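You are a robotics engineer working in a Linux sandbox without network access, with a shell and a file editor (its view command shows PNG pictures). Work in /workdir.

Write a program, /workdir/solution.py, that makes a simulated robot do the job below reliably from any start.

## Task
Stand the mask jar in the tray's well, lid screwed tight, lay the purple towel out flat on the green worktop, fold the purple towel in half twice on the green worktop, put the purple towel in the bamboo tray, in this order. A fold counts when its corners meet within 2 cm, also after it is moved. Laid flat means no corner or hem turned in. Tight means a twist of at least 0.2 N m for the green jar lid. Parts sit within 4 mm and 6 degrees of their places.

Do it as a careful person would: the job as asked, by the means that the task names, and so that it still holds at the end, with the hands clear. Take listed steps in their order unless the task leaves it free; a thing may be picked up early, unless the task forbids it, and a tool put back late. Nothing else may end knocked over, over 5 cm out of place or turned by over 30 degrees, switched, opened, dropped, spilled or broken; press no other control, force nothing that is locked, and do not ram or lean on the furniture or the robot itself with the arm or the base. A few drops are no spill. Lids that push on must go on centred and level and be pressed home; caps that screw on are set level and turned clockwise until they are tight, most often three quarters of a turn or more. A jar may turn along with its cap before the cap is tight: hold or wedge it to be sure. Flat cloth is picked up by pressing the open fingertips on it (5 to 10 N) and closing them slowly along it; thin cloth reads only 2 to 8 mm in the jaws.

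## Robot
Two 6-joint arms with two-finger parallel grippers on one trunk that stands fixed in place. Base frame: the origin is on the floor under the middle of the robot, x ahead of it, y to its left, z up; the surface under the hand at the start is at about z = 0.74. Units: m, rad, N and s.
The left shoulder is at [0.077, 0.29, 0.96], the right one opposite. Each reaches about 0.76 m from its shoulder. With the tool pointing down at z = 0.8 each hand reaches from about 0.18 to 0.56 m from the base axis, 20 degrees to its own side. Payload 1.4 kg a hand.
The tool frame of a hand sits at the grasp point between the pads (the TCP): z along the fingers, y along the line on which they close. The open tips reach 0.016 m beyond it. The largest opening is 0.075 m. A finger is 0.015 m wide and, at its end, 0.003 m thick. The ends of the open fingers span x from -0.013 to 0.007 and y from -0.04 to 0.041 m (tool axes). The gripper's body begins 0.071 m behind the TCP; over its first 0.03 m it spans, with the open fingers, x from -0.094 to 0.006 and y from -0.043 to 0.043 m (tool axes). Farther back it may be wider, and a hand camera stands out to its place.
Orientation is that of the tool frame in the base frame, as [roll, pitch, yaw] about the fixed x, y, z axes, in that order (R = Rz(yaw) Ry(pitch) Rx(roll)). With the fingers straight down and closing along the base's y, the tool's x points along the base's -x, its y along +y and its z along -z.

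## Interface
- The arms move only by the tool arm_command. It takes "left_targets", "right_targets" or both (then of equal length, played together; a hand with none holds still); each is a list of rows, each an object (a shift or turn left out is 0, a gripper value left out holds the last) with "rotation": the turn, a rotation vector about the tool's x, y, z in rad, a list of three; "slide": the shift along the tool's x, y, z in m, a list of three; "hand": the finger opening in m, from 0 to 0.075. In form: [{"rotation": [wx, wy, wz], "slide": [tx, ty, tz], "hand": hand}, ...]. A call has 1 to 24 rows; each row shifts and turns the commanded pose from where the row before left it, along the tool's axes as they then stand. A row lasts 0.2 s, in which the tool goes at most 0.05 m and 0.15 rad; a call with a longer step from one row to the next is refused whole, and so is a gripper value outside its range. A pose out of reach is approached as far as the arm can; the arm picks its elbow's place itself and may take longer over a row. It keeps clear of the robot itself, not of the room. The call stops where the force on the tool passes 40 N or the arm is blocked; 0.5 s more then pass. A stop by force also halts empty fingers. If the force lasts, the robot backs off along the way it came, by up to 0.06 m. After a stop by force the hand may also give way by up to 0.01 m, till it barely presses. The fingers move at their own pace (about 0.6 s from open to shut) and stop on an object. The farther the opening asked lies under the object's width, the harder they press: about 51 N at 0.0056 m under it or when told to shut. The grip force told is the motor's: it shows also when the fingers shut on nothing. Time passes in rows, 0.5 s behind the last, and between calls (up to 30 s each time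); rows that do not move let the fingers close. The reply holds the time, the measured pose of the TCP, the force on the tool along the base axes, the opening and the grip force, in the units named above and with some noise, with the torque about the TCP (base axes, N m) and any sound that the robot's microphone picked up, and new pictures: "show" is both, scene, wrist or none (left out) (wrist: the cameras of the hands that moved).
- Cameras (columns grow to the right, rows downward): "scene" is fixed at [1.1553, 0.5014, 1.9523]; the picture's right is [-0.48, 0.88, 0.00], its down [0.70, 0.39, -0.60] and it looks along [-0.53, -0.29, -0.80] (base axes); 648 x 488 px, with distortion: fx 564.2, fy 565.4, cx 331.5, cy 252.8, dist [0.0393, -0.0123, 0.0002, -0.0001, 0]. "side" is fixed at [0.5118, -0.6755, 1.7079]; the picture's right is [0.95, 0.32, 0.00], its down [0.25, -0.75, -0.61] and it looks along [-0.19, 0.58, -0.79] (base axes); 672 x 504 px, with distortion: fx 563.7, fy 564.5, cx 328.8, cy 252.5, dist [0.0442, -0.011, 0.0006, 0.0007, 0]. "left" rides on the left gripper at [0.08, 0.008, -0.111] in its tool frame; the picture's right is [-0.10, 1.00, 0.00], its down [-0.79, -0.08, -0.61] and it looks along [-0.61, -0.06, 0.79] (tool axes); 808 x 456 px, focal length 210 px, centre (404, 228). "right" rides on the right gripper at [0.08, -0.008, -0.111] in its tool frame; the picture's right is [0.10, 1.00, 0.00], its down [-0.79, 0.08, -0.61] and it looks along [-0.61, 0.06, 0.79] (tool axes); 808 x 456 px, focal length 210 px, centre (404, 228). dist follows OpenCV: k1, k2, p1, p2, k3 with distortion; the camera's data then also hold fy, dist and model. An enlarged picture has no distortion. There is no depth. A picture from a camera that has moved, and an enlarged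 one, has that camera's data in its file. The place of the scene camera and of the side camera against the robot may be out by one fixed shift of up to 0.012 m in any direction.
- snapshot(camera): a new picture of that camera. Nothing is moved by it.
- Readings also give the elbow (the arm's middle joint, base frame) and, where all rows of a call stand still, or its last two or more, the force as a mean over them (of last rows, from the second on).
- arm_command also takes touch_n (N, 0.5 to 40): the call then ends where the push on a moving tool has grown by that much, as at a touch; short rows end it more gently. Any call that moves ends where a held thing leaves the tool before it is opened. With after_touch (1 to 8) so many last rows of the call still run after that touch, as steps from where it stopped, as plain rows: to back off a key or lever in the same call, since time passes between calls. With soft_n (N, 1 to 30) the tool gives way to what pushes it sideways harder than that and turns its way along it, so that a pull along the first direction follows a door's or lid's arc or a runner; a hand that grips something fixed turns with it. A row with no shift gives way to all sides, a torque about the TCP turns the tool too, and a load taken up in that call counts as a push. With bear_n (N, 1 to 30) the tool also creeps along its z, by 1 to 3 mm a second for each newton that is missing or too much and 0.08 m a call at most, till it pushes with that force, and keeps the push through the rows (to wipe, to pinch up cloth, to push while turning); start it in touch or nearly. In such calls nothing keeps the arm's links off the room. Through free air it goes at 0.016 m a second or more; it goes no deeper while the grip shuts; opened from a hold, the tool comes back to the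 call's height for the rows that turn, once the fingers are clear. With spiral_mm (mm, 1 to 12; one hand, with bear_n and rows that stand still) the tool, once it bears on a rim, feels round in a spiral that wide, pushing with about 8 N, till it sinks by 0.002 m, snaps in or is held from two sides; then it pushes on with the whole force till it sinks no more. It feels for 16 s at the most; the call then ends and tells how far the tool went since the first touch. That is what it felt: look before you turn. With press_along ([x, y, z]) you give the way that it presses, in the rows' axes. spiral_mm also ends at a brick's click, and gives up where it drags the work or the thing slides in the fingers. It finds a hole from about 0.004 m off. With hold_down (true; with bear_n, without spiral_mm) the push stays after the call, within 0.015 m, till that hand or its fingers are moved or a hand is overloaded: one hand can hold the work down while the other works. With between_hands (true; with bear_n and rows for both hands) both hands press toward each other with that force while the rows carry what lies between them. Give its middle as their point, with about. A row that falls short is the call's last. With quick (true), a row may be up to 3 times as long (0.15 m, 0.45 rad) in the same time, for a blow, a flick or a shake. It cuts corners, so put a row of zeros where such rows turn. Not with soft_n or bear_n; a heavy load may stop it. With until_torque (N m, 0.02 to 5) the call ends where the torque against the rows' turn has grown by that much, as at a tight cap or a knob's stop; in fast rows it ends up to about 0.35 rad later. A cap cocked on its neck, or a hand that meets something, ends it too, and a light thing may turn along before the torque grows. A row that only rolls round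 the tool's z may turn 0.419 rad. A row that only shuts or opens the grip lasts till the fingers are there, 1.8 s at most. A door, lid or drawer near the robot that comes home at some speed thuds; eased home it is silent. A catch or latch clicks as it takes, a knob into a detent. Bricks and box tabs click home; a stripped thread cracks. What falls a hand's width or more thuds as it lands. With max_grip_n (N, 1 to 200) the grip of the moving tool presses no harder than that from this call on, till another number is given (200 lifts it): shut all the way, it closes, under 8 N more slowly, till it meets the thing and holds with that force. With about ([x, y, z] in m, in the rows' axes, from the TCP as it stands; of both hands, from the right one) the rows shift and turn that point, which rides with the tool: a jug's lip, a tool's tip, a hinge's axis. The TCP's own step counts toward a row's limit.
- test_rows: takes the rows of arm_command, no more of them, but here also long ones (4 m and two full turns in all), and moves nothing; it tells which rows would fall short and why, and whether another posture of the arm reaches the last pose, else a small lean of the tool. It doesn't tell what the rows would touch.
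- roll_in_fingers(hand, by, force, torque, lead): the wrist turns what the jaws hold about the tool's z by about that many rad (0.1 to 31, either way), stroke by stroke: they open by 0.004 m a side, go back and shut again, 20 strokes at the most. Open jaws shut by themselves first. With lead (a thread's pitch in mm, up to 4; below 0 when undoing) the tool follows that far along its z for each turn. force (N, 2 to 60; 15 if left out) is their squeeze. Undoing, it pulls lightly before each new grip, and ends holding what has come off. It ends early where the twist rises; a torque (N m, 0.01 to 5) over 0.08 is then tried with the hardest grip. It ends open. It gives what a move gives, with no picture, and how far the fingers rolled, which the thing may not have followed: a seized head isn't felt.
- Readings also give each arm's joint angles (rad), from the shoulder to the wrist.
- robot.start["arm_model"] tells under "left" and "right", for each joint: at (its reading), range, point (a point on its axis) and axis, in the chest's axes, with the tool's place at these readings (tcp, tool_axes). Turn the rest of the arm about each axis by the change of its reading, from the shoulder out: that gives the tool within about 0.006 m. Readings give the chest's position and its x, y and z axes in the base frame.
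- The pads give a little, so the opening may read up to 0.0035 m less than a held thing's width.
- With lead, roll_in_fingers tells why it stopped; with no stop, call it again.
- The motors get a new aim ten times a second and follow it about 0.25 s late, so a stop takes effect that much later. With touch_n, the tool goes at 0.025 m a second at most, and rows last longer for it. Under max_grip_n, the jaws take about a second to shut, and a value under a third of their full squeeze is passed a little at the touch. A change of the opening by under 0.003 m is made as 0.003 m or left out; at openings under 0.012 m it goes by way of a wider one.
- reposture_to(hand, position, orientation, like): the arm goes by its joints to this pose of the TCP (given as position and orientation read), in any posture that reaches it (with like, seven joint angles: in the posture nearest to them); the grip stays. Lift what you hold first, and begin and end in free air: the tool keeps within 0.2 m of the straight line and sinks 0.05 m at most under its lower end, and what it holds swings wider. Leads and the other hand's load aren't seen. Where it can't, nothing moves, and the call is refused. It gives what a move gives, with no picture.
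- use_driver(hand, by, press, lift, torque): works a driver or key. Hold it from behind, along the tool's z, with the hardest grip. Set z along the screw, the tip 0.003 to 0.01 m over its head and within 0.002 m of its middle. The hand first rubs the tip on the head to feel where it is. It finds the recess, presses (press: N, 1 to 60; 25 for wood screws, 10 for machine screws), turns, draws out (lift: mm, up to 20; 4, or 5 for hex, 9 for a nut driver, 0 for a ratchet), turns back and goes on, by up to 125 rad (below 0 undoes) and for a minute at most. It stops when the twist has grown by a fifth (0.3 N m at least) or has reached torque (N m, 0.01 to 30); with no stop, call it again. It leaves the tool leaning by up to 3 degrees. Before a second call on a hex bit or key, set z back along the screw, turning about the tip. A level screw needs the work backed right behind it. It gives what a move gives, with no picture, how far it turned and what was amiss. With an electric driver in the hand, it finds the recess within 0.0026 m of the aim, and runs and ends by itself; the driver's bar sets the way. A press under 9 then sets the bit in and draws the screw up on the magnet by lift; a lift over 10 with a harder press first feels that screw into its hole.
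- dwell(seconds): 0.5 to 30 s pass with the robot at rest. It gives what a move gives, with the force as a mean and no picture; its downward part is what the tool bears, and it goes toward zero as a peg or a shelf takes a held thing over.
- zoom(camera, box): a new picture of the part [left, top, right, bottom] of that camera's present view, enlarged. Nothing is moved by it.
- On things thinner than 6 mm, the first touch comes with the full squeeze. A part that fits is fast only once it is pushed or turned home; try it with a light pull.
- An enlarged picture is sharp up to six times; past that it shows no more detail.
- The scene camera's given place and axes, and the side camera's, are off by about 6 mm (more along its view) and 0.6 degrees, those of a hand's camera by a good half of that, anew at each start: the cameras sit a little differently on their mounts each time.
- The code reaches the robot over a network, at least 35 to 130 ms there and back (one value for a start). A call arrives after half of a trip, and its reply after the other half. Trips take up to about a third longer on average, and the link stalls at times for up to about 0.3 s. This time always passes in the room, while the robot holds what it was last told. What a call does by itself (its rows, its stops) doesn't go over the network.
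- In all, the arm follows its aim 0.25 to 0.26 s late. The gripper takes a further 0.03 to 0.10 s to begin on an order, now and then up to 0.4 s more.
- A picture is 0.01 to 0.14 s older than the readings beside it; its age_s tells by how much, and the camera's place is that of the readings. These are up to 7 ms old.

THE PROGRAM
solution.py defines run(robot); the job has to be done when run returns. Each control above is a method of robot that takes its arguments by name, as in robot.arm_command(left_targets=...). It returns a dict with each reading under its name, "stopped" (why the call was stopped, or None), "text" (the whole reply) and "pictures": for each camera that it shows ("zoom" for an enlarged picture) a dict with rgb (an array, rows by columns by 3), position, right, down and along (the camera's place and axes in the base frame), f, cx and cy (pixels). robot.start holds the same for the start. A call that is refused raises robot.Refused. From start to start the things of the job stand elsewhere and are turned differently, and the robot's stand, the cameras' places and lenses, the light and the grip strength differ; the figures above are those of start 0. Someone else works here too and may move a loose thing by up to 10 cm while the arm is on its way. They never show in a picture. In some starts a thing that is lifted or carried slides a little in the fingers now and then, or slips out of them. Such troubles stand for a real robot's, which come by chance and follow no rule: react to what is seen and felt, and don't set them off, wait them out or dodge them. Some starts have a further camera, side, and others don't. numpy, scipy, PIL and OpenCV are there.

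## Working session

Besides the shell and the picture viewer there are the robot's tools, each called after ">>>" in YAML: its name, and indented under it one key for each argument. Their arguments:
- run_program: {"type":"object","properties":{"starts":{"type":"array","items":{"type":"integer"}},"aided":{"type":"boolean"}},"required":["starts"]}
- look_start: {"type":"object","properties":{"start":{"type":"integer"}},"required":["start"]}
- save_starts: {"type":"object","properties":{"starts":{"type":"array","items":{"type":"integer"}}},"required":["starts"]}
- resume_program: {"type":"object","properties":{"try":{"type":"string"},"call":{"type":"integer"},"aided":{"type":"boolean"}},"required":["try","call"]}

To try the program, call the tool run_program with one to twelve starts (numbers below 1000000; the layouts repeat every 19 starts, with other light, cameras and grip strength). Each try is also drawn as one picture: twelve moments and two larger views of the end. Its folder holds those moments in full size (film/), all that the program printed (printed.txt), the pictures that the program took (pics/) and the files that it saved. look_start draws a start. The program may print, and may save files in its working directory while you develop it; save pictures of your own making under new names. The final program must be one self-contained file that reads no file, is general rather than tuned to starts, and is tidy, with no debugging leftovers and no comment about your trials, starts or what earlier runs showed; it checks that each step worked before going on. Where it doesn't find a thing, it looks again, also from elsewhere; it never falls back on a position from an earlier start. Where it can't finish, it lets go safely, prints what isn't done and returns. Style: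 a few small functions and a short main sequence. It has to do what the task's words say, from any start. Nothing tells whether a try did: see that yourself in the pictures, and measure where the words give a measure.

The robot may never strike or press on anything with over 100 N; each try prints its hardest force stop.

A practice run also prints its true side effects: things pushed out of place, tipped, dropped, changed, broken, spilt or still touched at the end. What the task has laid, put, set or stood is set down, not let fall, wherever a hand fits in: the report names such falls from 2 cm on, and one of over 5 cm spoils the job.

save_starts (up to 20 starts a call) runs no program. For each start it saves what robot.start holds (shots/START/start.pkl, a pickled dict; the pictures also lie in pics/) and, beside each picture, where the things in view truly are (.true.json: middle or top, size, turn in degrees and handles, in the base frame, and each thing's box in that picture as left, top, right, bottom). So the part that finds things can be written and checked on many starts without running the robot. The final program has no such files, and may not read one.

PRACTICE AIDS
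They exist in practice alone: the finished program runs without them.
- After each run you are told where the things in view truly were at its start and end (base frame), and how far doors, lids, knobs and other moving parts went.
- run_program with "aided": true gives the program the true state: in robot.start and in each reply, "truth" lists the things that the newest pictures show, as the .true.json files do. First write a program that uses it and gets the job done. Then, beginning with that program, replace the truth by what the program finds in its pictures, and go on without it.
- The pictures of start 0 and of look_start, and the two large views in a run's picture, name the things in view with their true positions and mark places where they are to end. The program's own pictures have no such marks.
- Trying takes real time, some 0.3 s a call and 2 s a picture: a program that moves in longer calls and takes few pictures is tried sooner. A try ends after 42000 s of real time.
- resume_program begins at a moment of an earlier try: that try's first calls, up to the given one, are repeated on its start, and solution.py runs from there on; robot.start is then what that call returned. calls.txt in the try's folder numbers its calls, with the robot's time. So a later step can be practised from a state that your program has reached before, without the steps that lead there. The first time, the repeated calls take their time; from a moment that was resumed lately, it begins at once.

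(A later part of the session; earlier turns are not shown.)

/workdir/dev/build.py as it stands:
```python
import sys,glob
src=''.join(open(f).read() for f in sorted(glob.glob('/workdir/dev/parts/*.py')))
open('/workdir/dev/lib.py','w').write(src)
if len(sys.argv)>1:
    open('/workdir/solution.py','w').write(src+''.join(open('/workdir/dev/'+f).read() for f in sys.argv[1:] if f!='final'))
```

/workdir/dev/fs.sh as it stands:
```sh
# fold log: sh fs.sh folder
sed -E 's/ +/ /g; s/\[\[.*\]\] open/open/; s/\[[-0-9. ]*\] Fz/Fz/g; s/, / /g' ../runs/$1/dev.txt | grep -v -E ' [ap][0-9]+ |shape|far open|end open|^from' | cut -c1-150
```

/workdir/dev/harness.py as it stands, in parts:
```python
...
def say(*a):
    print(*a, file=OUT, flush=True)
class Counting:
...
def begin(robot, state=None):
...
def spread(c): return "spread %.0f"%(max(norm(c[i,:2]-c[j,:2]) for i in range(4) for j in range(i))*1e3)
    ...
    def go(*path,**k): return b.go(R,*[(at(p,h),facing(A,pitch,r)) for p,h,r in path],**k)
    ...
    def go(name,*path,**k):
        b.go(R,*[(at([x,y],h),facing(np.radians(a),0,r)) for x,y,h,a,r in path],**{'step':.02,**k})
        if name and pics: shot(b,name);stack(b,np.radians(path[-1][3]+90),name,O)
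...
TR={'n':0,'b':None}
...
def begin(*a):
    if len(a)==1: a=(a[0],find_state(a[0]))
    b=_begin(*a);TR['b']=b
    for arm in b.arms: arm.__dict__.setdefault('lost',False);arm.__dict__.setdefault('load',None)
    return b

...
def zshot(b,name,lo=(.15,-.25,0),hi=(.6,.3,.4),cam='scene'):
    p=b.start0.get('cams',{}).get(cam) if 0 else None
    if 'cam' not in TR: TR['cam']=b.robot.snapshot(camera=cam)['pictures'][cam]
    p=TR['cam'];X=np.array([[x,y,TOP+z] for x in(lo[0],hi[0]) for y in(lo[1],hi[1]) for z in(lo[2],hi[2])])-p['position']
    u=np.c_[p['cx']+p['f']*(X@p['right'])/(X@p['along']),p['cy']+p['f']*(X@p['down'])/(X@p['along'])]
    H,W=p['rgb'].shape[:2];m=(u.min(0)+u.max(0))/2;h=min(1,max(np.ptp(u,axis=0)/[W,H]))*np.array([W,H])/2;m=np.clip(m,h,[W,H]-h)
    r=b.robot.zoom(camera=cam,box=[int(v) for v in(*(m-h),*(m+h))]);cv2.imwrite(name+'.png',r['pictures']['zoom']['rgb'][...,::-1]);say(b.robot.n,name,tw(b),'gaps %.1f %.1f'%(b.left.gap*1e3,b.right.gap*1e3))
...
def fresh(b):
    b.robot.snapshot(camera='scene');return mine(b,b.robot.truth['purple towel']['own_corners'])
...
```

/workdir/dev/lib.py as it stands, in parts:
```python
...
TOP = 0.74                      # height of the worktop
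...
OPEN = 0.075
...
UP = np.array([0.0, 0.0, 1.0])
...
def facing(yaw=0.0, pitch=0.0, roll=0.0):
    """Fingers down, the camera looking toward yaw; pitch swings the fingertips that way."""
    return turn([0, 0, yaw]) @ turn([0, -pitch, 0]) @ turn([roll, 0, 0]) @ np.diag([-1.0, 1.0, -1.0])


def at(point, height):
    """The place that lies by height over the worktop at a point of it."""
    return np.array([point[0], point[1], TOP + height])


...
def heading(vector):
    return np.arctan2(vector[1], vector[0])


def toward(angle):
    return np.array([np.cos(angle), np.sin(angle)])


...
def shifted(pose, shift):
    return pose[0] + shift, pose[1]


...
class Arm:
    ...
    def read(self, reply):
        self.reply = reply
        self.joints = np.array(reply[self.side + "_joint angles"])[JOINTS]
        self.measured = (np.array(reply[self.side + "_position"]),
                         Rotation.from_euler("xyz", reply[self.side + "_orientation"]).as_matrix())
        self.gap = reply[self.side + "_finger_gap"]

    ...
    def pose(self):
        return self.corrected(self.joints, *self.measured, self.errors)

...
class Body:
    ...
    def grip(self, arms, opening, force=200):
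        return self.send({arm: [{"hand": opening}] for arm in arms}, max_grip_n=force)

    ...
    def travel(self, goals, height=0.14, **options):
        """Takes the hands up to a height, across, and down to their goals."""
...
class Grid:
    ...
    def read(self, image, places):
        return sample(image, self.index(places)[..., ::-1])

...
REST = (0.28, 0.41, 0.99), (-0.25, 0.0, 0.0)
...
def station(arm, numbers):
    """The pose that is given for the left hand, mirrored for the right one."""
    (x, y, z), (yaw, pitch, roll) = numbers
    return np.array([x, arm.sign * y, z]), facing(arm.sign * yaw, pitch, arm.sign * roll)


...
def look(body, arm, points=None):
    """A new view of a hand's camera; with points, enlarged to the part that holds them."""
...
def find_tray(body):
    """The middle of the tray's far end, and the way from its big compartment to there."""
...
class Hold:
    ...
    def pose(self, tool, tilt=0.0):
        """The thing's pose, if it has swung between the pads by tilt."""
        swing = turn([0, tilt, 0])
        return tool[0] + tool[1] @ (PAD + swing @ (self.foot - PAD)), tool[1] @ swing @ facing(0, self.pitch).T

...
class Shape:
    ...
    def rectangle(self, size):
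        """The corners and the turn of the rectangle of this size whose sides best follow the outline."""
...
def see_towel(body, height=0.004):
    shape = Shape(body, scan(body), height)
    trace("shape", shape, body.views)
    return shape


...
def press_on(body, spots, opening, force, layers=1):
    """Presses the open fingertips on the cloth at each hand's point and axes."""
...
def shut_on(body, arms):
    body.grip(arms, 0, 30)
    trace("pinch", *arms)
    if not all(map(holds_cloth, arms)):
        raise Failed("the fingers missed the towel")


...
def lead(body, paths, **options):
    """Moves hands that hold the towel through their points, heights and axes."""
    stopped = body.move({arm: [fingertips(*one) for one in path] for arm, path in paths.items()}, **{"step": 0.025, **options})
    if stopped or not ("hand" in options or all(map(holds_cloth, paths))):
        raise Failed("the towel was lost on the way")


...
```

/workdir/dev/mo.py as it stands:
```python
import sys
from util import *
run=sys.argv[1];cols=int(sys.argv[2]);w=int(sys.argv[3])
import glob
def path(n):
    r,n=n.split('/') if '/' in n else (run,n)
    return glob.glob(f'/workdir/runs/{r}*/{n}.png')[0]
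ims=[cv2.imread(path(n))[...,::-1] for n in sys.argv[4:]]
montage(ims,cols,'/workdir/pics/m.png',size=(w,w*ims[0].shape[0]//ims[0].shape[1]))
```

View /workdir/pics/m.png

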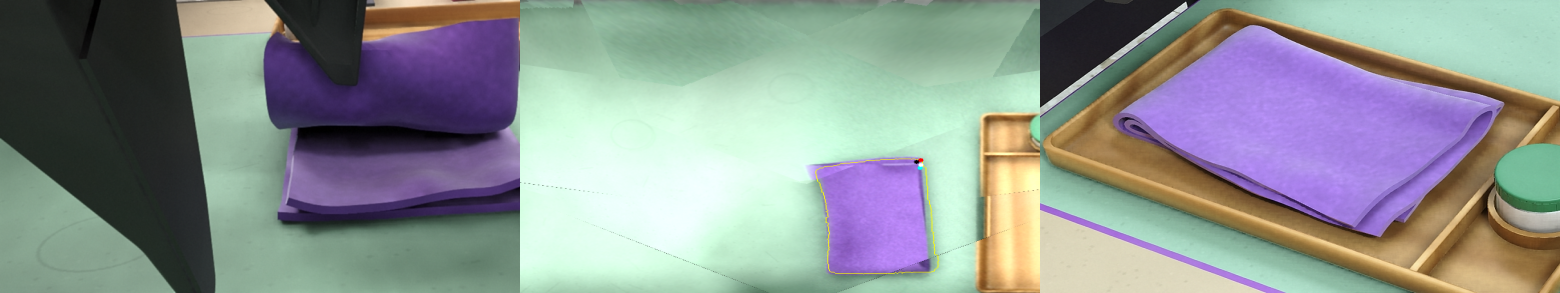

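```bash
cd /workdir/dev; cat > exp64.py <<'E'
def st(b,tag,pic=True):
    c=fresh(b)[[2,3,0,1]];I=lambda a:np.round(a*1e3).astype(int).tolist()
    say(b.robot.n,tag,'x',I(c[:,0]),'y',I(c[:,1]),'z',I(c[:,2]-TOP),'tcp',I(b.right.pose[0]-TOP*UP),'gap',round(b.right.gap*1e3,1),spread(c))
    if pic:
        p=b.right.pose[0];n=TR['k']=TR.get('k',0)+1
        v=look(b,b.right,[at(p+[x,y,0],h) for x in(-.1,.03) for y in(-.05,.11) for h in(0,.04)]);cv2.imwrite(f'w{n}.png',v.rgb[::-1,::-1,::-1])
        zshot(b,f'p{n}',(p[0]-.02,p[1]-.04,0),(p[0]+.1,p[1]+.13,.05))
def run(robot):
    t=time.time();b=body=begin(robot)
    try:
        shape=see_towel(b,.015)
        arm, (end, along) = body.right, find_tray(body)
        corners, angle = shape.rectangle((0.228, 0.145))
        middle, left, axes = end - 0.198 * along, toward(heading(along) + np.pi / 2), facing(heading(along))
        point = corners[:2].mean(0) + 0.01 * along + 0.021 * toward(angle + np.pi / 2)
        press_on(body, {arm: (point, facing(angle, 0, 0.15))}, OPEN, 12, layers=2.5);st(b,'pressed')
        shut_on(body,[arm]);st(b,'shut')
        way = ((0.135, 0.05), (0.07, 0.055), (0.02, 0.04), (-0.03, 0.03))
        lead(body, {arm: [(point, 0.025, facing(angle)), *((middle + by * left, height, axes) for by, height in way[:1])]}, step=0.02, rest=2);st(b,'lifted')
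        lead(body, {arm: [((middle + by * left, height, axes)) for by, height in way[1:]]}, step=0.02, rest=2);st(b,'drawn')
        body.grip([arm], OPEN);st(b,'open')
        body.go(arm, *(shifted(arm.aimed, [*(-0.03 * left), height]) for height in (0.012, 0.08)), step=0.015);st(b,'end',False)
    except Exception:
        import traceback;say(traceback.format_exc())
E
python3 build.py harness.py exp64.py
```

```text
(no output)
```

>>> resume_program:
  try: "076_start57"
  call: 210
  aided: true

```text
start 57: the program ran to its end; ended at 378 s after 32 calls; force stops 0; side effects: none; picture: runs/077_start57/film.png
truly, at the start (base frame, m): mask jar middle [0.412, 0.37, 0.764], turned 0.0 degrees; green jar lid middle [0.506, 0.371, 0.747], turned 146.0 degrees; purple towel middle [0.357, 0.093, 0.764], its own corners [[0.27, 0.072, 0.743], [0.391, -0.031, 0.743], [0.471, 0.134, 0.743], [0.257, 0.111, 0.765]], 26% lying open; green worktop top [0.435, -0.012, 0.74], turned -90.0 degrees; tray top [0.301, -0.348, 0.745], turned -90.0 degrees; bamboo tray middle [0.337, -0.348, 0.753], turned -90.0 degrees; tester wipe middle [0.404, 0.517, 0.804], its own corners [[0.373, 0.55, 0.803], [0.375, 0.49, 0.803], [0.435, 0.484, 0.803], [0.433, 0.544, 0.803]], 100% lying open; compact lid middle [0.305, 0.57, 0.814], turned to -0.0 degrees (shut 0.0, open 115.0); blush compact middle [0.305, 0.57, 0.805], turned -90.0 degrees
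truly, at the end (base frame, m): mask jar middle [0.469, -0.348, 0.769], turned -125.0 degrees; green jar lid middle [0.469, -0.348, 0.791], turned 179.0 degrees; purple towel middle [0.299, -0.341, 0.757], its own corners [[0.4, -0.416, 0.758], [0.385, -0.419, 0.766], [0.39, -0.4, 0.748], [0.402, -0.4, 0.754]], 27% lying open; green worktop top [0.435, -0.012, 0.74], turned -90.0 degrees; tray top [0.3, -0.348, 0.745], turned -90.0 degrees; bamboo tray middle [0.337, -0.348, 0.753], turned -90.0 degrees; compact lid middle [0.305, 0.57, 0.814], turned to -0.0 degrees (shut 0.0, open 115.0); pink scent flask middle [0.275, -0.633, 0.774], turned -85.0 degrees; blush compact middle [0.305, 0.57, 0.805], turned -90.0 degrees; tester wipe middle [0.404, 0.517, 0.804], its own corners [[0.373, 0.55, 0.803], [0.375, 0.49, 0.803], [0.435, 0.484, 0.803], [0.433, 0.544, 0.803]], 100% lying open; atomiser pump middle [0.425, -0.653, 0.782], turned -90.0 degrees; stray mascara middle [0.395, 0.63, 0.86], turned 0.0 degrees; purple scent flask middle [0.291, -0.703, 0.774], turned -87.0 degrees; atomiser pump middle [0.425, -0.703, 0.782], turned -90.0 degrees; pump holder middle [0.425, -0.703, 0.769], turned -90.0 degrees; tester brush middle [0.338, 0.687, 0.808], turned 86.0 degrees
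truly, parts that move: compact lid turns from 0 (shut) to 115 (open) degrees: -0 at the start, -0 to -0 on the way, -0 at the end
```

```bash
cd /workdir/dev; sh fs.sh 077_start57; python3 mo.py 077_start57 5 380 w1 w2 w3 w4 w5 p1 p2 p3 p4 p5
```

```text
216 pressed x [423 429 432 415] y [-163 -158 -164 -162] z [4 9 14 29] tcp [333 -162 20] gap 74.4 spread 17
221 pinch r [335 -151 23] Fz 6.5 gap 13.2
222 shut x [412 426 427 411] y [-174 -169 -176 -171] z [3 9 16 28] tcp [335 -151 23] gap 13.2 spread 17
227 lifted x [393 406 401 387] y [-241 -241 -250 -234] z [45 46 61 79] tcp [313 -212 66] gap 12.0 spread 21
232 drawn x [391 403 397 381] y [-399 -401 -414 -402] z [19 24 41 61] tcp [309 -378 49] gap 12.0 spread 22
237 open x [395 407 405 390] y [-401 -401 -417 -419] z [8 14 18 26] tcp [310 -379 48] gap 75.0 spread 25
242 end x [395 407 405 390] y [-401 -401 -417 -419] z [8 14 18 26] tcp [309 -408 125] gap 75.0 spread 25
```

View /workdir/pics/m.png

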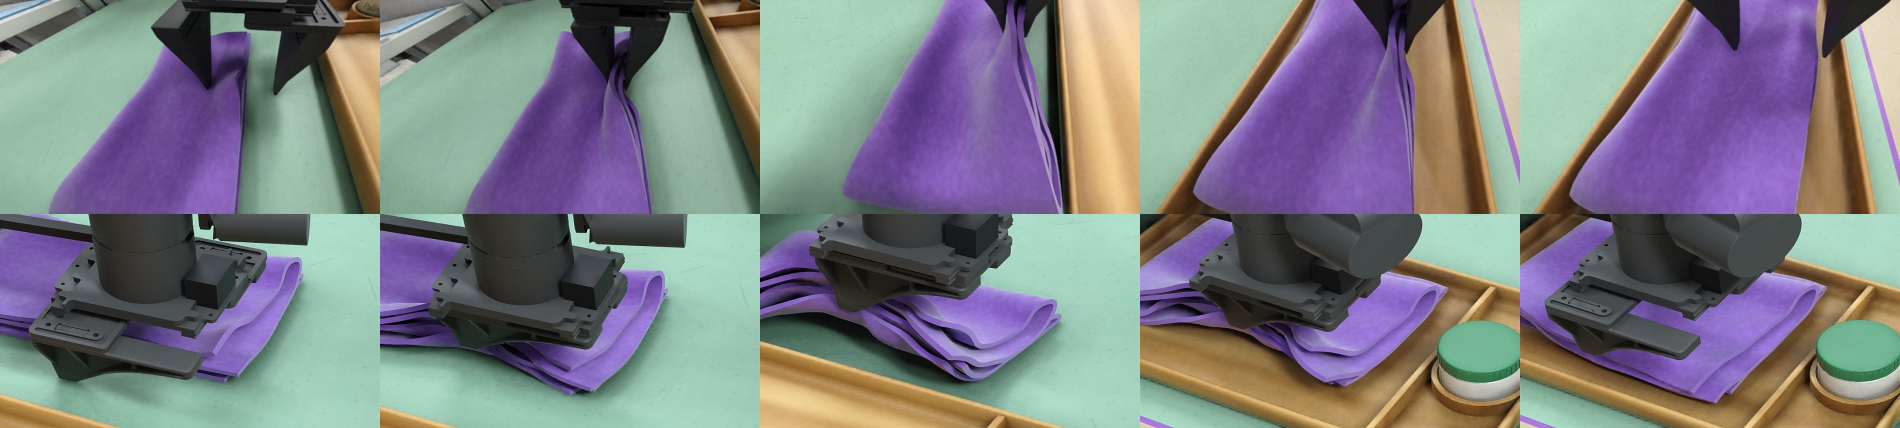

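```bash
cd /workdir/dev; cat > exp64.py <<'E'
Q=dict(dx=.01,D=.021,way=((0.135, 0.036), (0.07, 0.038), (0.03, 0.025), (-0.03, 0.014)),roll=0,pic=False)
def st(b,tag,pic=True):
    c=fresh(b)[[2,3,0,1]];I=lambda a:np.round(a*1e3).astype(int).tolist()
    say(b.robot.n,tag,I(c[0,:2]),'x',I(c[:,0]-c[0,0]),'y',I(c[:,1]-c[0,1]),'z',I(c[:,2]-TOP),'tcp',I(b.right.pose[0]-TOP*UP),'gap',round(b.right.gap*1e3,1),spread(c))
    if pic and Q['pic']:
        p=b.right.pose[0];n=TR['k']=TR.get('k',0)+1
        v=look(b,b.right,[at(p+[x,y,0],h) for x in(-.1,.03) for y in(-.05,.11) for h in(0,.04)]);cv2.imwrite(f'w{n}.png',v.rgb[::-1,::-1,::-1])
        zshot(b,f'p{n}',(p[0]-.02,p[1]-.04,0),(p[0]+.1,p[1]+.13,.05))
def run(robot):
    t=time.time();b=body=begin(robot)
    try:
        shape=see_towel(b,.015)
        arm, (end, along) = body.right, find_tray(body)
        corners, angle = shape.rectangle((0.228, 0.145))
        middle, left, axes = end - 0.198 * along, toward(heading(along) + np.pi / 2), facing(heading(along),0,Q['roll'])
        point = corners[:2].mean(0) + Q['dx'] * along + Q['D'] * toward(angle + np.pi / 2);middle=middle+(Q['dx']-.01)*along
        press_on(body, {arm: (point, facing(angle, 0, 0.15))}, OPEN, 12, layers=2.5);st(b,'pressed')
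        shut_on(body,[arm]);st(b,'shut')
        way = Q['way']
        lead(body, {arm: [(point, 0.025, facing(angle)), *((middle + by * left, height, axes) for by, height in way[:1])]}, step=0.02, rest=2);st(b,'lifted')
        lead(body, {arm: [((middle + by * left, height, axes)) for by, height in way[1:]]}, step=0.02, rest=2);st(b,'drawn')
        body.grip([arm], OPEN);st(b,'open')
        body.go(arm, *(shifted(arm.aimed, [*(-by * left), height]) for by,height in ((0.005,.02),(.025,.035), (.03,0.08))), step=0.015);st(b,'end',False)
        b.travel({b.right:station(b.right,REST)});c=fresh(b).mean(0);zshot(b,'p999',(c[0]-.23,c[1]-.03,0),(c[0]+.03,c[1]+.16,.03))
    except Exception:
        import traceback;say(traceback.format_exc())
E
python3 build.py harness.py exp64.py
```

```text
(no output)
```

>>> resume_program:
  try: "076_start57"
  call: 210
  aided: true

```text
start 57: the program ran to its end; ended at 378 s after 20 calls; force stops 0; side effects: none; picture: runs/078_start57/film.png
truly, at the start (base frame, m): mask jar middle [0.412, 0.37, 0.764], turned 0.0 degrees; green jar lid middle [0.506, 0.371, 0.747], turned 146.0 degrees; purple towel middle [0.357, 0.093, 0.764], its own corners [[0.27, 0.072, 0.743], [0.391, -0.031, 0.743], [0.471, 0.134, 0.743], [0.257, 0.111, 0.765]], 26% lying open; green worktop top [0.435, -0.012, 0.74], turned -90.0 degrees; tray top [0.301, -0.348, 0.745], turned -90.0 degrees; bamboo tray middle [0.337, -0.348, 0.753], turned -90.0 degrees; tester wipe middle [0.404, 0.517, 0.804], its own corners [[0.373, 0.55, 0.803], [0.375, 0.49, 0.803], [0.435, 0.484, 0.803], [0.433, 0.544, 0.803]], 100% lying open; compact lid middle [0.305, 0.57, 0.814], turned to -0.0 degrees (shut 0.0, open 115.0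); blush compact middle [0.305, 0.57, 0.805], turned -90.0 degrees
truly, at the end (base frame, m): mask jar middle [0.481, -0.386, 0.769], turned -117.0 degrees; green jar lid middle [0.481, -0.386, 0.791], turned -173.0 degrees; purple towel middle [0.301, -0.329, 0.765], its own corners [[0.398, -0.399, 0.754], [0.382, -0.404, 0.759], [0.39, -0.379, 0.748], [0.4, -0.383, 0.754]], 23% lying open; green worktop top [0.435, -0.012, 0.74], turned -90.0 degrees; tray top [0.314, -0.41, 0.745], turned -82.0 degrees; compact lid middle [0.305, 0.57, 0.814], turned to -0.0 degrees (shut 0.0, open 115.0); blush compact middle [0.305, 0.57, 0.805], turned -90.0 degrees; tester wipe middle [0.404, 0.517, 0.804], its own corners [[0.373, 0.55, 0.803], [0.375, 0.49, 0.803], [0.435, 0.484, 0.803], [0.433, 0.544, 0.803]], 100% lying open; bamboo tray middle [0.351, -0.404, 0.753], turned -82.0 degrees; stray mascara middle [0.395, 0.63, 0.86], turned 0.0 degrees; pink scent flask middle [0.275, -0.633, 0.774], turned -85.0 degrees; tester brush middle [0.338, 0.687, 0.808], turned 86.0 degrees; atomiser pump middle [0.425, -0.653, 0.782], turned -90.0 degrees; purple scent flask middle [0.291, -0.703, 0.774], turned -87.0 degrees; glass cloth middle [0.538, 0.588, 0.803], its own corners [[0.459, 0.66, 0.804], [0.467, 0.512, 0.803], [0.614, 0.517, 0.803], [0.606, 0.665, 0.803]], 100% lying open; tester brush middle [0.338, 0.727, 0.808], turned 86.0 degrees
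truly, parts that move: compact lid turns from 0 (shut) to 115 (open) degrees: -0 at the start, -0 to -0 on the way, -0 at the end
```

```bash
cd /workdir/dev; sh fs.sh 078_start57; sed -i 's/Q=dict(dx=.01,/Q=dict(dx=.06,/' exp64.py; python3 build.py harness.py exp64.py
```

```text
216 pressed [424 -163] x [0 6 8 -8] y [0 5 -1 1] z [4 9 14 29] tcp [333 -163 20] gap 74.4 spread 16
217 pinch r [335 -151 23] Fz 7.8 gap 12.8
218 shut [412 -173] x [0 14 15 -2] y [0 4 -3 1] z [3 9 14 23] tcp [335 -151 23] gap 12.8 spread 17
220 lifted [389 -242] x [0 13 10 -6] y [0 1 -5 6] z [36 38 50 65] tcp [310 -212 53] gap 11.6 spread 20
222 drawn [391 -383] x [0 9 3 -18] y [0 -4 -22 -19] z [8 15 21 40] tcp [307 -373 34] gap 11.4 spread 31
224 open [391 -379] x [0 10 6 -13] y [0 -4 -21 -24] z [8 14 15 20] tcp [307 -382 35] gap 74.6 spread 30
226 end [395 -380] x [0 10 8 -8] y [0 -4 -20 -25] z [8 14 14 19] tcp [306 -409 110] gap 74.8 spread 28
```

>>> resume_program:
  try: "076_start57"
  call: 210
  aided: true

```text
start 57: the program ran to its end; ended at 378 s after 20 calls; force stops 0; side effects: none; picture: runs/079_start57/film.png
truly, at the start (base frame, m): mask jar middle [0.412, 0.37, 0.764], turned 0.0 degrees; green jar lid middle [0.506, 0.371, 0.747], turned 146.0 degrees; purple towel middle [0.357, 0.093, 0.764], its own corners [[0.27, 0.072, 0.743], [0.391, -0.031, 0.743], [0.471, 0.134, 0.743], [0.257, 0.111, 0.765]], 26% lying open; green worktop top [0.435, -0.012, 0.74], turned -90.0 degrees; tray top [0.301, -0.348, 0.745], turned -90.0 degrees; bamboo tray middle [0.337, -0.348, 0.753], turned -90.0 degrees; tester wipe middle [0.404, 0.517, 0.804], its own corners [[0.373, 0.55, 0.803], [0.375, 0.49, 0.803], [0.435, 0.484, 0.803], [0.433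, 0.544, 0.803]], 100% lying open; compact lid middle [0.305, 0.57, 0.814], turned to -0.0 degrees (shut 0.0, open 115.0); blush compact middle [0.305, 0.57, 0.805], turned -90.0 degrees
truly, at the end (base frame, m): mask jar middle [0.473, -0.423, 0.769], turned -124.0 degrees; green jar lid middle [0.473, -0.423, 0.791], turned -180.0 degrees; purple towel middle [0.321, -0.302, 0.762], its own corners [[0.389, -0.4, 0.75], [0.372, -0.397, 0.755], [0.393, -0.342, 0.748], [0.396, -0.373, 0.748]], 25% lying open; green worktop top [0.435, -0.012, 0.74], turned -90.0 degrees; tray top [0.304, -0.421, 0.745], turned -91.0 degrees; compact lid middle [0.305, 0.57, 0.814], turned to -0.0 degrees (shut 0.0, open 115.0); blush compact middle [0.305, 0.57, 0.805], turned -90.0 degrees; tester wipe middle [0.404, 0.517, 0.804], its own corners [[0.373, 0.55, 0.803], [0.375, 0.49, 0.803], [0.435, 0.484, 0.803], [0.433, 0.544, 0.803]], 100% lying open; bamboo tray middle [0.34, -0.421, 0.753], turned -91.0 degrees; stray mascara middle [0.395, 0.63, 0.86], turned 0.0 degrees; pink scent flask middle [0.275, -0.633, 0.774], turned -85.0 degrees; tester brush middle [0.338, 0.687, 0.808], turned 86.0 degrees; atomiser pump middle [0.425, -0.653, 0.782], turned -90.0 degrees; purple scent flask middle [0.291, -0.703, 0.774], turned -87.0 degrees; glass cloth middle [0.538, 0.588, 0.803], its own corners [[0.459, 0.66, 0.804], [0.467, 0.512, 0.803], [0.614, 0.517, 0.803], [0.606, 0.665, 0.803]], 100% lying open; tester brush middle [0.338, 0.727, 0.808], turned 86.0 degrees
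truly, parts that move: compact lid turns from 0 (shut) to 115 (open) degrees: -0 at the start, -0 to -0 on the way, -0 at the end
```

```bash
cd /workdir/dev; sh fs.sh 079_start57
```

```text
216 pressed [423 -162] x [0 7 9 -6] y [0 5 0 4] z [6 11 17 28] tcp [383 -163 20] gap 74.4 spread 16
217 pinch r [383 -150 23] Fz 9.4 gap 15.0
218 shut [415 -170] x [0 11 14 0] y [0 5 11 18] z [3 14 33 45] tcp [383 -150 23] gap 15.0 spread 18
220 lifted [393 -232] x [0 8 14 0] y [0 1 8 20] z [38 40 45 74] tcp [360 -213 52] gap 8.8 spread 21
222 drawn [402 -367] x [0 8 10 -4] y [0 -2 -5 5] z [18 36 42 73] tcp [366 -362 49] gap 9.0 spread 17
224 open [398 -336] x [0 5 -3 -14] y [0 -32 -58 -56] z [7 8 20 16] tcp [361 -386 38] gap 74.6 spread 58
226 end [398 -343] x [0 3 -4 -21] y [0 -31 -58 -55] z [8 8 10 15] tcp [356 -410 109] gap 74.8 spread 59
```

```bash
cd /workdir/dev; python3 - <<'E'
import re
s=open('exp64.py').read()
s=re.sub(r"Q=dict\(.*","Q=dict(dx=.01,D=.021,way=((0.22,0.08),(0.22,0.18),(0.11, 0.19), (0.07, 0.13), (-0.03, 0.025)),roll=0,pic=True)",s,1)
s=s.replace("way[:1]","way[:2]").replace("""        lead(body, {arm: [((middle + by * left, height, axes)) for by, height in way[1:]]}""","""        lead(body, {arm: [((middle + by * left, height, axes)) for by, height in way[2:4]]}, step=0.02, rest=2);st(b,'over')
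        lead(body, {arm: [((middle + by * left, height, axes)) for by, height in way[4:]]}""")
s=s.replace("for h in(0,.04)]","for h in(0,p[2]-TOP)]").replace("(p[0]-.02,p[1]-.04,0),(p[0]+.1,p[1]+.13,.05)","(p[0]-.1,p[1]-.04,0),(p[0]+.1,p[1]+.1,p[2]-TOP)")
open('exp64.py','w').write(s)
E
python3 build.py harness.py exp64.py
```

```text
<stdin>:3: DeprecationWarning: 'count' is passed as positional argument
```

>>> resume_program:
  try: "076_start57"
  call: 210
  aided: true

```text
start 57: the program ran to its end; ended at 383 s after 40 calls; force stops 0; side effects: none; picture: runs/080_start57/film.png
truly, at the start (base frame, m): mask jar middle [0.412, 0.37, 0.764], turned 0.0 degrees; green jar lid middle [0.506, 0.371, 0.747], turned 146.0 degrees; purple towel middle [0.357, 0.093, 0.764], its own corners [[0.27, 0.072, 0.743], [0.391, -0.031, 0.743], [0.471, 0.134, 0.743], [0.257, 0.111, 0.765]], 26% lying open; green worktop top [0.435, -0.012, 0.74], turned -90.0 degrees; tray top [0.301, -0.348, 0.745], turned -90.0 degrees; bamboo tray middle [0.337, -0.348, 0.753], turned -90.0 degrees; tester wipe middle [0.404, 0.517, 0.804], its own corners [[0.373, 0.55, 0.803], [0.375, 0.49, 0.803], [0.435, 0.484, 0.803], [0.433, 0.544, 0.803]], 100% lying open; compact lid middle [0.305, 0.57, 0.814], turned to -0.0 degrees (shut 0.0, open 115.0); blush compact middle [0.305, 0.57, 0.805], turned -90.0 degrees
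truly, at the end (base frame, m): mask jar middle [0.469, -0.348, 0.769], turned -125.0 degrees; green jar lid middle [0.469, -0.348, 0.791], turned 179.0 degrees; purple towel middle [0.302, -0.334, 0.762], its own corners [[0.398, -0.413, 0.748], [0.374, -0.42, 0.767], [0.292, -0.391, 0.748], [0.341, -0.373, 0.747]], 25% lying open; green worktop top [0.435, -0.012, 0.74], turned -90.0 degrees; tray top [0.3, -0.348, 0.745], turned -90.0 degrees; compact lid middle [0.305, 0.57, 0.814], turned to -0.0 degrees (shut 0.0, open 115.0); blush compact middle [0.305, 0.57, 0.805], turned -90.0 degrees; tester wipe middle [0.404, 0.517, 0.804], its own corners [[0.373, 0.55, 0.803], [0.375, 0.49, 0.803], [0.435, 0.484, 0.803], [0.433, 0.544, 0.803]], 100% lying open; bamboo tray middle [0.337, -0.348, 0.753], turned -90.0 degrees; stray mascara middle [0.395, 0.63, 0.86], turned 0.0 degrees; pink scent flask middle [0.275, -0.633, 0.774], turned -85.0 degrees; tester brush middle [0.338, 0.687, 0.808], turned 86.0 degrees; atomiser pump middle [0.425, -0.653, 0.782], turned -90.0 degrees; purple scent flask middle [0.291, -0.703, 0.774], turned -87.0 degrees; glass cloth middle [0.538, 0.588, 0.803], its own corners [[0.459, 0.66, 0.804], [0.467, 0.512, 0.803], [0.614, 0.517, 0.803], [0.606, 0.665, 0.803]], 100% lying open; tester brush middle [0.338, 0.727, 0.808], turned 86.0 degrees
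truly, parts that move: compact lid turns from 0 (shut) to 115 (open) degrees: -0 at the start, -0 to -0 on the way, -0 at the end
```

```bash
cd /workdir/dev; sh fs.sh 080_start57; python3 mo.py 080_start57 4 400 w3 w4 w5 w6 p3 p4 p5 p999
```

```text
216 pressed [424 -163] x [0 6 9 -8] y [0 5 -1 1] z [4 9 14 29] tcp [333 -163 20] gap 74.4 spread 17
221 pinch r [333 -151 23] Fz 6.8 gap 16.2
222 shut [414 -173] x [0 13 14 -2] y [0 5 -2 2] z [4 9 16 28] tcp [333 -151 23] gap 16.2 spread 16
227 lifted [297 -194] x [0 20 103 94] y [0 -7 27 57] z [155 156 199 216] tcp [311 -130 194] gap 14.2 spread 110
232 over [289 -334] x [0 34 109 100] y [0 -9 19 48] z [104 99 152 171] tcp [310 -278 149] gap 14.2 spread 111
237 drawn [297 -397] x [0 48 100 89] y [0 19 -19 2] z [8 8 36 69] tcp [310 -378 46] gap 14.2 spread 102
242 open [297 -390] x [0 49 103 80] y [0 17 -24 -29] z [8 7 8 32] tcp [309 -379 44] gap 75.0 spread 106
247 end [297 -391] x [0 49 106 82] y [0 18 -23 -29] z [8 7 8 27] tcp [307 -408 122] gap 75.0 spread 108
```

View /workdir/pics/m.png

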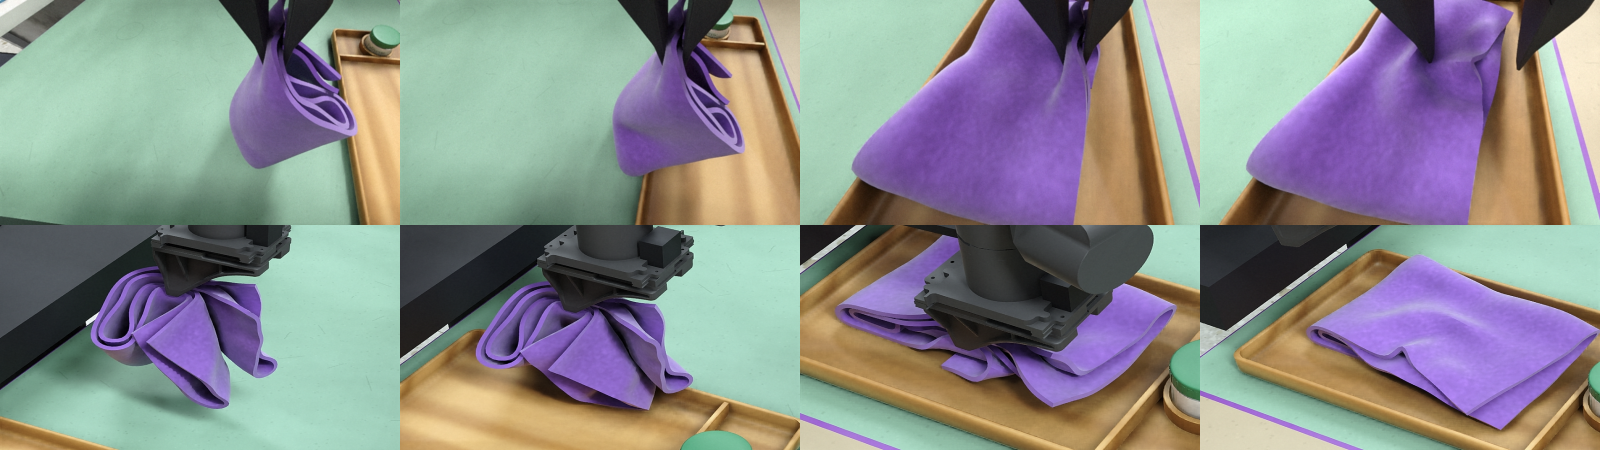

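```bash
cd /workdir/runs; for f in 0[3-7]*/dev.txt; do if grep -q -E "END" $f; then echo "== $f"; grep -E "FOLD2|TURNED|END|START" $f | sed -E 's/ +/ /g; s/, / /g' | cut -c1-120; fi; done
```

```text
== 039_start13/dev.txt
FOLD2 at [456 -17] along [72 77 -66 -83] across [-15 -17 15 18] z [8 19 213 182] spread 165
END at [258 -341] along [3 54 90 -147] across [-19 -28 14 32] z [7 8 8 8] spread 238
== 041_start13/dev.txt
FOLD2 at [477 10] along [-2 -3 11 -7] across [-6 -2 6 1] z [8 13 16 26] spread 19
END at [194 -293] along [-5 -3 13 -5] across [-7 -3 13 -3] z [15 24 27 45] spread 27
== 065_start46/dev.txt
261 END at [246 -230] along [-5 2 11 -7] across [-12 5 6 1] z [9 14 21 30] spread 24
== 066_start57/dev.txt
191 FOLD2 at [489 27] along [-2 4 8 -11] across [-1 4 -3 1] z [4 9 15 33] spread 19
200 TURNED at [212 -37] along [-2 4 8 -11] across [-2 3 -3 2] z [4 9 15 34] spread 20
210 END at [193 -278] along [-3 3 8 -8] across [-7 5 3 -2] z [8 14 21 33] spread 17
== 066_start64/dev.txt
269 FOLD2 at [492 19] along [-4 2 11 -9] across [-10 -1 6 5] z [4 9 17 32] spread 22
278 TURNED at [307 -34] along [-6 1 11 -7] across [-9 -3 4 7] z [5 9 16 31] spread 21
288 END at [290 -274] along [-5 0 11 -6] across [-15 0 11 4] z [28 16 21 36] spread 31
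== 070_start64/dev.txt
272 FOLD2 at [512 14] along [-3 6 3 -6] across [6 8 -10 -4] z [3 8 11 33] spread 18
281 TURNED at [311 -36] along [-2 6 2 -6] across [5 8 -9 -4] z [3 9 12 32] spread 17
305 END at [299 -272] along [-4 5 5 -6] across [-3 14 -3 -8] z [9 14 16 31] spread 25
== 071_start64/dev.txt
284 TURNED at [521 -158] along [-2 6 5 -8] across [6 10 -9 -6] z [3 9 11 31] spread 21
307 END at [495 -408] along [-3 9 0 -7] across [12 11 -12 -11] z [8 15 14 23] spread 26
== 076_start57/dev.txt
198 FOLD2 at [486 26] along [-3 3 8 -7] across [-2 3 -3 1] z [4 9 14 31] spread 16
207 TURNED at [426 -161] along [-2 4 7 -9] across [-2 4 -2 -1] z [4 9 14 30] spread 16
217 END at [398 -408] along [-5 10 5 -10] across [10 11 -9 -13] z [8 13 16 24] spread 31
```

```bash
cd /workdir/runs; sed -n '/^def turn_packet/,/^import pickle/p' 066_start57/solution.py; sed -n '/^def draw_into_tray/,/^import pickle/p' 070_start64/solution.py; cd ../dev; sh fs.sh 070_start64 | tail -22; sh fs.sh 066_start57 | grep -E "FOLD1|inset|landed"; sh fs.sh 066_start64 | grep -E "FOLD1|inset|landed"
```

```text
def turn_packet(body, shape):
    """Presses on the folded towel and slides it round, so that it lies along the tray with its closed side toward it."""
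    arm, (end, along) = body.right, find_tray(body)
    corners, angle = shape.rectangle((0.145, 0.228))
    start, goal = corners.mean(0), end - 0.208 * along + 0.24 * toward(heading(along) + np.pi / 2)
    press_on(body, {arm: (start, facing(angle))}, OPEN, 5, layers=4)
    body.go(arm, *(pressing(arm, point, facing(yaw), 5, 4) for point, yaw in
                   zip(np.linspace(start, goal, 5), np.linspace(angle, heading(along) + np.pi / 2, 5))), step=0.02)
    body.go(arm, raised(arm.aimed, 0.08))
    trace("stack", "TURNED")


def draw_into_tray(body, shape):
    """Takes the folded towel by the middle of its closed side and draws it over the rim."""
    arm, (end, along) = body.right, find_tray(body)
    corners, angle = shape.rectangle((0.228, 0.145))
    middle, left, axes = end - 0.208 * along, toward(heading(along) + np.pi / 2), facing(heading(along))
    point = corners[:2].mean(0) + 0.021 * toward(angle + np.pi / 2)
    pinch(body, {arm: (point, facing(angle, 0, 0.15))}, OPEN, 12, layers=2.5)
    lead(body, {arm: [(point, 0.03, facing(angle)), (middle + ((point - middle) @ left - 0.02) * left, 0.06, axes),
                      (middle + 0.07 * left, 0.06, axes), (middle + 0.02 * left, 0.055, axes), (middle - 0.012 * left, 0.04, axes)]},
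         step=0.02, rest=2)
    body.grip([arm], OPEN)
    body.go(arm, *(shifted(arm.aimed, [*(-0.035 * left), height]) for height in (0.005, 0.08)), step=0.015)
    trace("stack", "END")


def trace(*things):
    pass


import pickle, os, time
def draw_into_tray(body, shape):
    """Takes the folded towel by the middle of its closed side and draws it over the rim."""
    arm, (end, along) = body.right, find_tray(body)
    corners, angle = shape.rectangle((0.228, 0.145))
    middle, left, axes = end - 0.208 * along, toward(heading(along) + np.pi / 2), facing(heading(along))
    point = corners[:2].mean(0) + 0.021 * toward(angle + np.pi / 2)
    pinch(body, {arm: (point, facing(angle, 0, 0.15))}, OPEN, 12, layers=2.5)
    trace("stack", "pinched"); trace("pic", arm)
    for path in ([(point, 0.03, facing(angle)), (middle + ((point - middle) @ left - 0.02) * left, 0.06, axes)],
                      [(middle + 0.07 * left, 0.06, axes)], [(middle + 0.02 * left, 0.055, axes)], [(middle - 0.025 * left, 0.04, axes)]):
        lead(body, {arm: path}, step=0.02, rest=2); trace("stack", "way"); trace("pic", arm)
    body.grip([arm], OPEN)
    body.go(arm, *(shifted(arm.aimed, [*(-0.035 * left), height]) for height in (0.005, 0.08)), step=0.015)
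    trace("stack", "END")


def trace(*things):
    pass


import pickle, os, time
242 corner r [ 460. -180.] seen-true [(1 -7.3 2.5)]
245 corner l [481. 251.] seen-true [(2 -3.9 0.4)]
247 corner r [ 459. -178.] seen-true [(1 -4.6 0.4)]
248 landed [ 0.6 -1.4] [-0.8 0.4] open 0.52 top 47
250 open top-bottom R/L [-7 15] z [3 39] [-4 9] z [5 13] at [463 -176] [489 266]
252 FOLD1 top-bottom R/L [3 9] z [3 11] [-4 9] z [5 13] at [463 -176] [489 266]
258 corner r [ 456. -174.] seen-true [(0 -10.5 -7.1) (1 -7.5 1.9)]
260 inset [-32.8 8.5]
261 pinch r [426 -154 20] Fz 8.9 gap 7.8
264 corner r [503. 18.] seen-true [(2 -2.7 13.3) (3 -0.7 4.3)]
268 landed [ 3.2 -2. ] open 0.27 top 70
270 open at [511 10] along [1 10 -3 -9] across [5 8 -10 -4] z [5 11 34 40] spread 22
272 FOLD2 at [512 14] along [-3 6 3 -6] across [6 8 -10 -4] z [3 8 11 33] spread 18
281 TURNED at [311 -36] along [-2 6 2 -6] across [5 8 -9 -4] z [3 9 12 32] spread 17
287 pinch r [400 -160 24] Fz 10.9 gap 14.3
288 pinched at [312 -46] along [-2 7 3 -7] across [6 8 -10 -3] z [3 8 11 33] spread 18
292 way at [302 -101] along [-4 4 4 -4] across [6 10 -9 -8] z [3 8 10 27] spread 20
295 way at [302 -183] along [-3 5 2 -5] across [5 11 -7 -8] z [3 8 8 19] spread 21
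298 way at [296 -257] along [-3 3 6 -5] across [-3 11 -3 -5] z [34 26 42 56] spread 17
301 way at [299 -273] along [-4 4 6 -6] across [-4 15 -2 -9] z [9 14 16 31] spread 25
305 END at [299 -272] along [-4 5 5 -6] across [-3 14 -3 -8] z [9 14 16 31] spread 25
wall 257.2833847999573 566.6
155 inset [ 5.4 -22.3] [ 6.3 20.9]
167 landed [ 1. -1.2] [-1.5 -0.7] open 0.5 top 47
171 FOLD1 top-bottom R/L [5 7] z [5 11] [-6 9] z [6 16] at [462 -175] [468 265]
179 inset [-30.7 7.4]
187 landed [ 0.3 -0.7] open 0.27 top 73
233 inset [ 10.2 -22.8] [ 3.4 20. ]
245 landed [-0.8 -0.7] [0.2 0.9] open 0.52 top 44
249 FOLD1 top-bottom R/L [5 10] z [3 19] [-8 8] z [6 13] at [464 -179] [475 261]
257 inset [-32.4 8.4]
265 landed [ 1.4 -1. ] open 0.26 top 74
```

```bash
cd /workdir/dev; ls ../runs/070_start64/state* ../runs/066_start57/state* ../runs/066_start64/state*; cat > q.py <<'E'
import re,sys,os
f=sys.argv[1];s=open(f).read()
s=re.sub(r"Q=dict\(.*","Q=dict(%s)"%sys.argv[2],s,count=1);open(f,'w').write(s);os.system('python3 build.py harness.py '+f)
E
python3 q.py exp64.py "dx=0,D=.021,way=((0.17,0.05),(0.15,0.08),(0.08, 0.09), (0.02, 0.085), (-0.035, 0.035)),roll=0,pic=True"
```

```text
../runs/066_start57/state_12.pkl
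../runs/066_start57/state_121.pkl
../runs/066_start57/state_124.pkl
../runs/066_start57/state_131.pkl
../runs/066_start57/state_148.pkl
../runs/066_start57/state_174.pkl
../runs/066_start57/state_194.pkl
../runs/066_start57/state_203.pkl
../runs/066_start57/state_213.pkl
../runs/066_start57/state_54.pkl
../runs/066_start57/state_9.pkl
../runs/066_start57/state_97.pkl
../runs/066_start64/state_100.pkl
../runs/066_start64/state_12.pkl
../runs/066_start64/state_125.pkl
../runs/066_start64/state_128.pkl
../runs/066_start64/state_136.pkl
../runs/066_start64/state_143.pkl
../runs/066_start64/state_160.pkl
../runs/066_start64/state_169.pkl
../runs/066_start64/state_188.pkl
../runs/066_start64/state_207.pkl
../runs/066_start64/state_226.pkl
../runs/066_start64/state_252.pkl
../runs/066_start64/state_272.pkl
../runs/066_start64/state_281.pkl
../runs/066_start64/state_291.pkl
../runs/066_start64/state_57.pkl
../runs/066_start64/state_9.pkl
../runs/070_start64/state_229.pkl
../runs/070_start64/state_255.pkl
../runs/070_start64/state_275.pkl
../runs/070_start64/state_284.pkl
../runs/070_start64/state_308.pkl
```

>>> resume_program:
  try: "070_start64"
  call: 284
  aided: true

```text
start 64: the program ran to its end; ended at 571 s after 40 calls; force stops 0; side effects: none; picture: runs/081_start64/film.png
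truly, at the start (base frame, m): mask jar middle [0.315, 0.23, 0.764], turned 95.0 degrees; green jar lid middle [0.519, 0.296, 0.747], turned -33.0 degrees; purple towel middle [0.552, 0.049, 0.764], its own corners [[0.462, 0.003, 0.743], [0.617, -0.064, 0.743], [0.69, 0.079, 0.754], [0.458, 0.025, 0.762]], 26% lying open; green worktop top [0.535, -0.012, 0.74], turned -90.0 degrees; tray top [0.401, -0.348, 0.745], turned -90.0 degrees; compact lid middle [0.405, 0.57, 0.814], turned to -0.0 degrees (shut 0.0, open 115.0); blush compact middle [0.405, 0.57, 0.805], turned -90.0 degrees; tester wipe middle [0.504, 0.517, 0.804], its own corners [[0.473, 0.55, 0.803], [0.475, 0.49, 0.803], [0.535, 0.484, 0.803], [0.533, 0.544, 0.803]], 100% lying open; stray mascara middle [0.495, 0.63, 0.86], turned 0.0 degrees; tester brush middle [0.438, 0.687, 0.808], turned 86.0 degrees; bamboo tray middle [0.437, -0.348, 0.753], turned -90.0 degrees; tester brush middle [0.438, 0.727, 0.808], turned 86.0 degrees; glass cloth middle [0.638, 0.588, 0.803], its own corners [[0.559, 0.66, 0.804], [0.567, 0.512, 0.803], [0.714, 0.517, 0.803], [0.706, 0.665, 0.803]], 100% lying open
truly, at the end (base frame, m): mask jar middle [0.57, -0.348, 0.769], turned -36.0 degrees; green jar lid middle [0.57, -0.348, 0.791], turned -65.0 degrees; purple towel middle [0.396, -0.352, 0.757], its own corners [[0.295, -0.276, 0.756], [0.305, -0.272, 0.77], [0.302, -0.279, 0.749], [0.294, -0.294, 0.754]], 26% lying open; green worktop top [0.535, -0.012, 0.74], turned -90.0 degrees; tray top [0.401, -0.348, 0.745], turned -90.0 degrees; compact lid middle [0.405, 0.57, 0.814], turned to -0.0 degrees (shut 0.0, open 115.0); blush compact middle [0.405, 0.57, 0.805], turned -90.0 degrees; bamboo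 tray middle [0.437, -0.348, 0.753], turned -90.0 degrees; tester wipe middle [0.504, 0.517, 0.804], its own corners [[0.473, 0.55, 0.803], [0.475, 0.49, 0.803], [0.535, 0.484, 0.803], [0.533, 0.544, 0.803]], 100% lying open; pink scent flask middle [0.375, -0.633, 0.774], turned -85.0 degrees; stray mascara middle [0.495, 0.63, 0.86], turned 0.0 degrees; tester brush middle [0.438, 0.687, 0.808], turned 86.0 degrees; purple scent flask middle [0.391, -0.703, 0.774], turned -87.0 degrees; atomiser pump middle [0.525, -0.653, 0.782], turned -90.0 degrees; tester brush middle [0.438, 0.727, 0.808], turned 86.0 degrees; atomiser pump middle [0.525, -0.703, 0.782], turned -90.0 degrees
truly, parts that move: compact lid turns from 0 (shut) to 115 (open) degrees: -0 at the start, -0 to -0 on the way, -0 at the end
```

```bash
cd /workdir/dev; sh fs.sh 081_start64; python3 mo.py 081_start64 4 400 w2 w3 w4 w5 p2 p3 p4 p999
```

```text
290 pressed [313 -42] x [0 -9 -4 4] y [0 -2 15 9] z [3 9 12 32] tcp [399 -173 21] gap 74.5 spread 18
295 pinch r [400 -158 24] Fz 9.9 gap 14.0
296 shut [314 -49] x [0 -9 -4 6] y [0 -2 15 9] z [3 9 11 33] tcp [400 -158 24] gap 14.0 spread 19
301 lifted [305 -133] x [0 -9 -8 0] y [0 -4 15 17] z [3 8 8 17] tcp [397 -198 96] gap 9.0 spread 23
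306 over [298 -270] x [0 -5 -7 1] y [0 -16 3 9] z [9 14 15 25] tcp [393 -329 104] gap 9.0 spread 26
311 drawn [304 -279] x [0 -7 -7 3] y [0 -15 3 7] z [9 14 16 30] tcp [396 -384 58] gap 9.0 spread 24
316 open [304 -278] x [0 -8 -7 3] y [0 -15 3 7] z [9 14 16 30] tcp [396 -384 57] gap 75.0 spread 25
321 end [304 -278] x [0 -8 -7 3] y [0 -15 3 7] z [9 14 16 30] tcp [393 -414 132] gap 75.0 spread 25
```

View /workdir/pics/m.png

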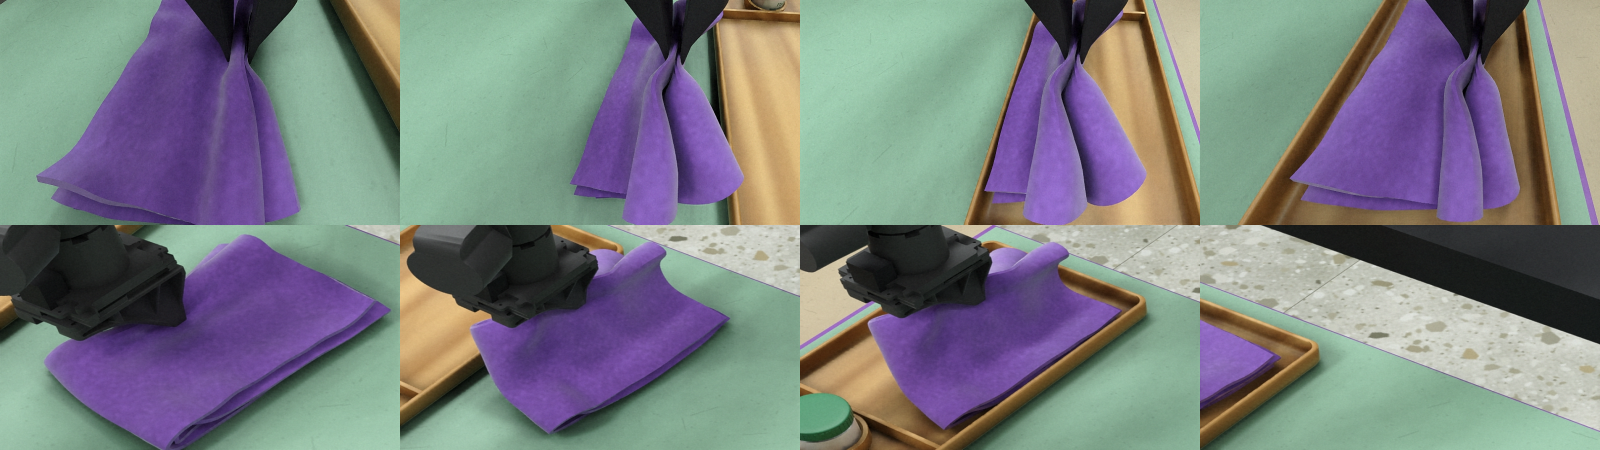

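```bash
cd /workdir/dev; sed -i "s/c=fresh(b).mean(0);zshot(b,'p999',.*/c=middle;zshot(b,'p999',(c[0]-.13,c[1]-.09,0),(c[0]+.13,c[1]+.09,.03))/" exp64.py; python3 q.py exp64.py "dx=0,D=.021,way=((0.21,0.08),(0.21,0.15),(0.10, 0.155), (0.03, 0.11), (-0.035, 0.035)),roll=0,pic=True"
```

```text
(no output)
```

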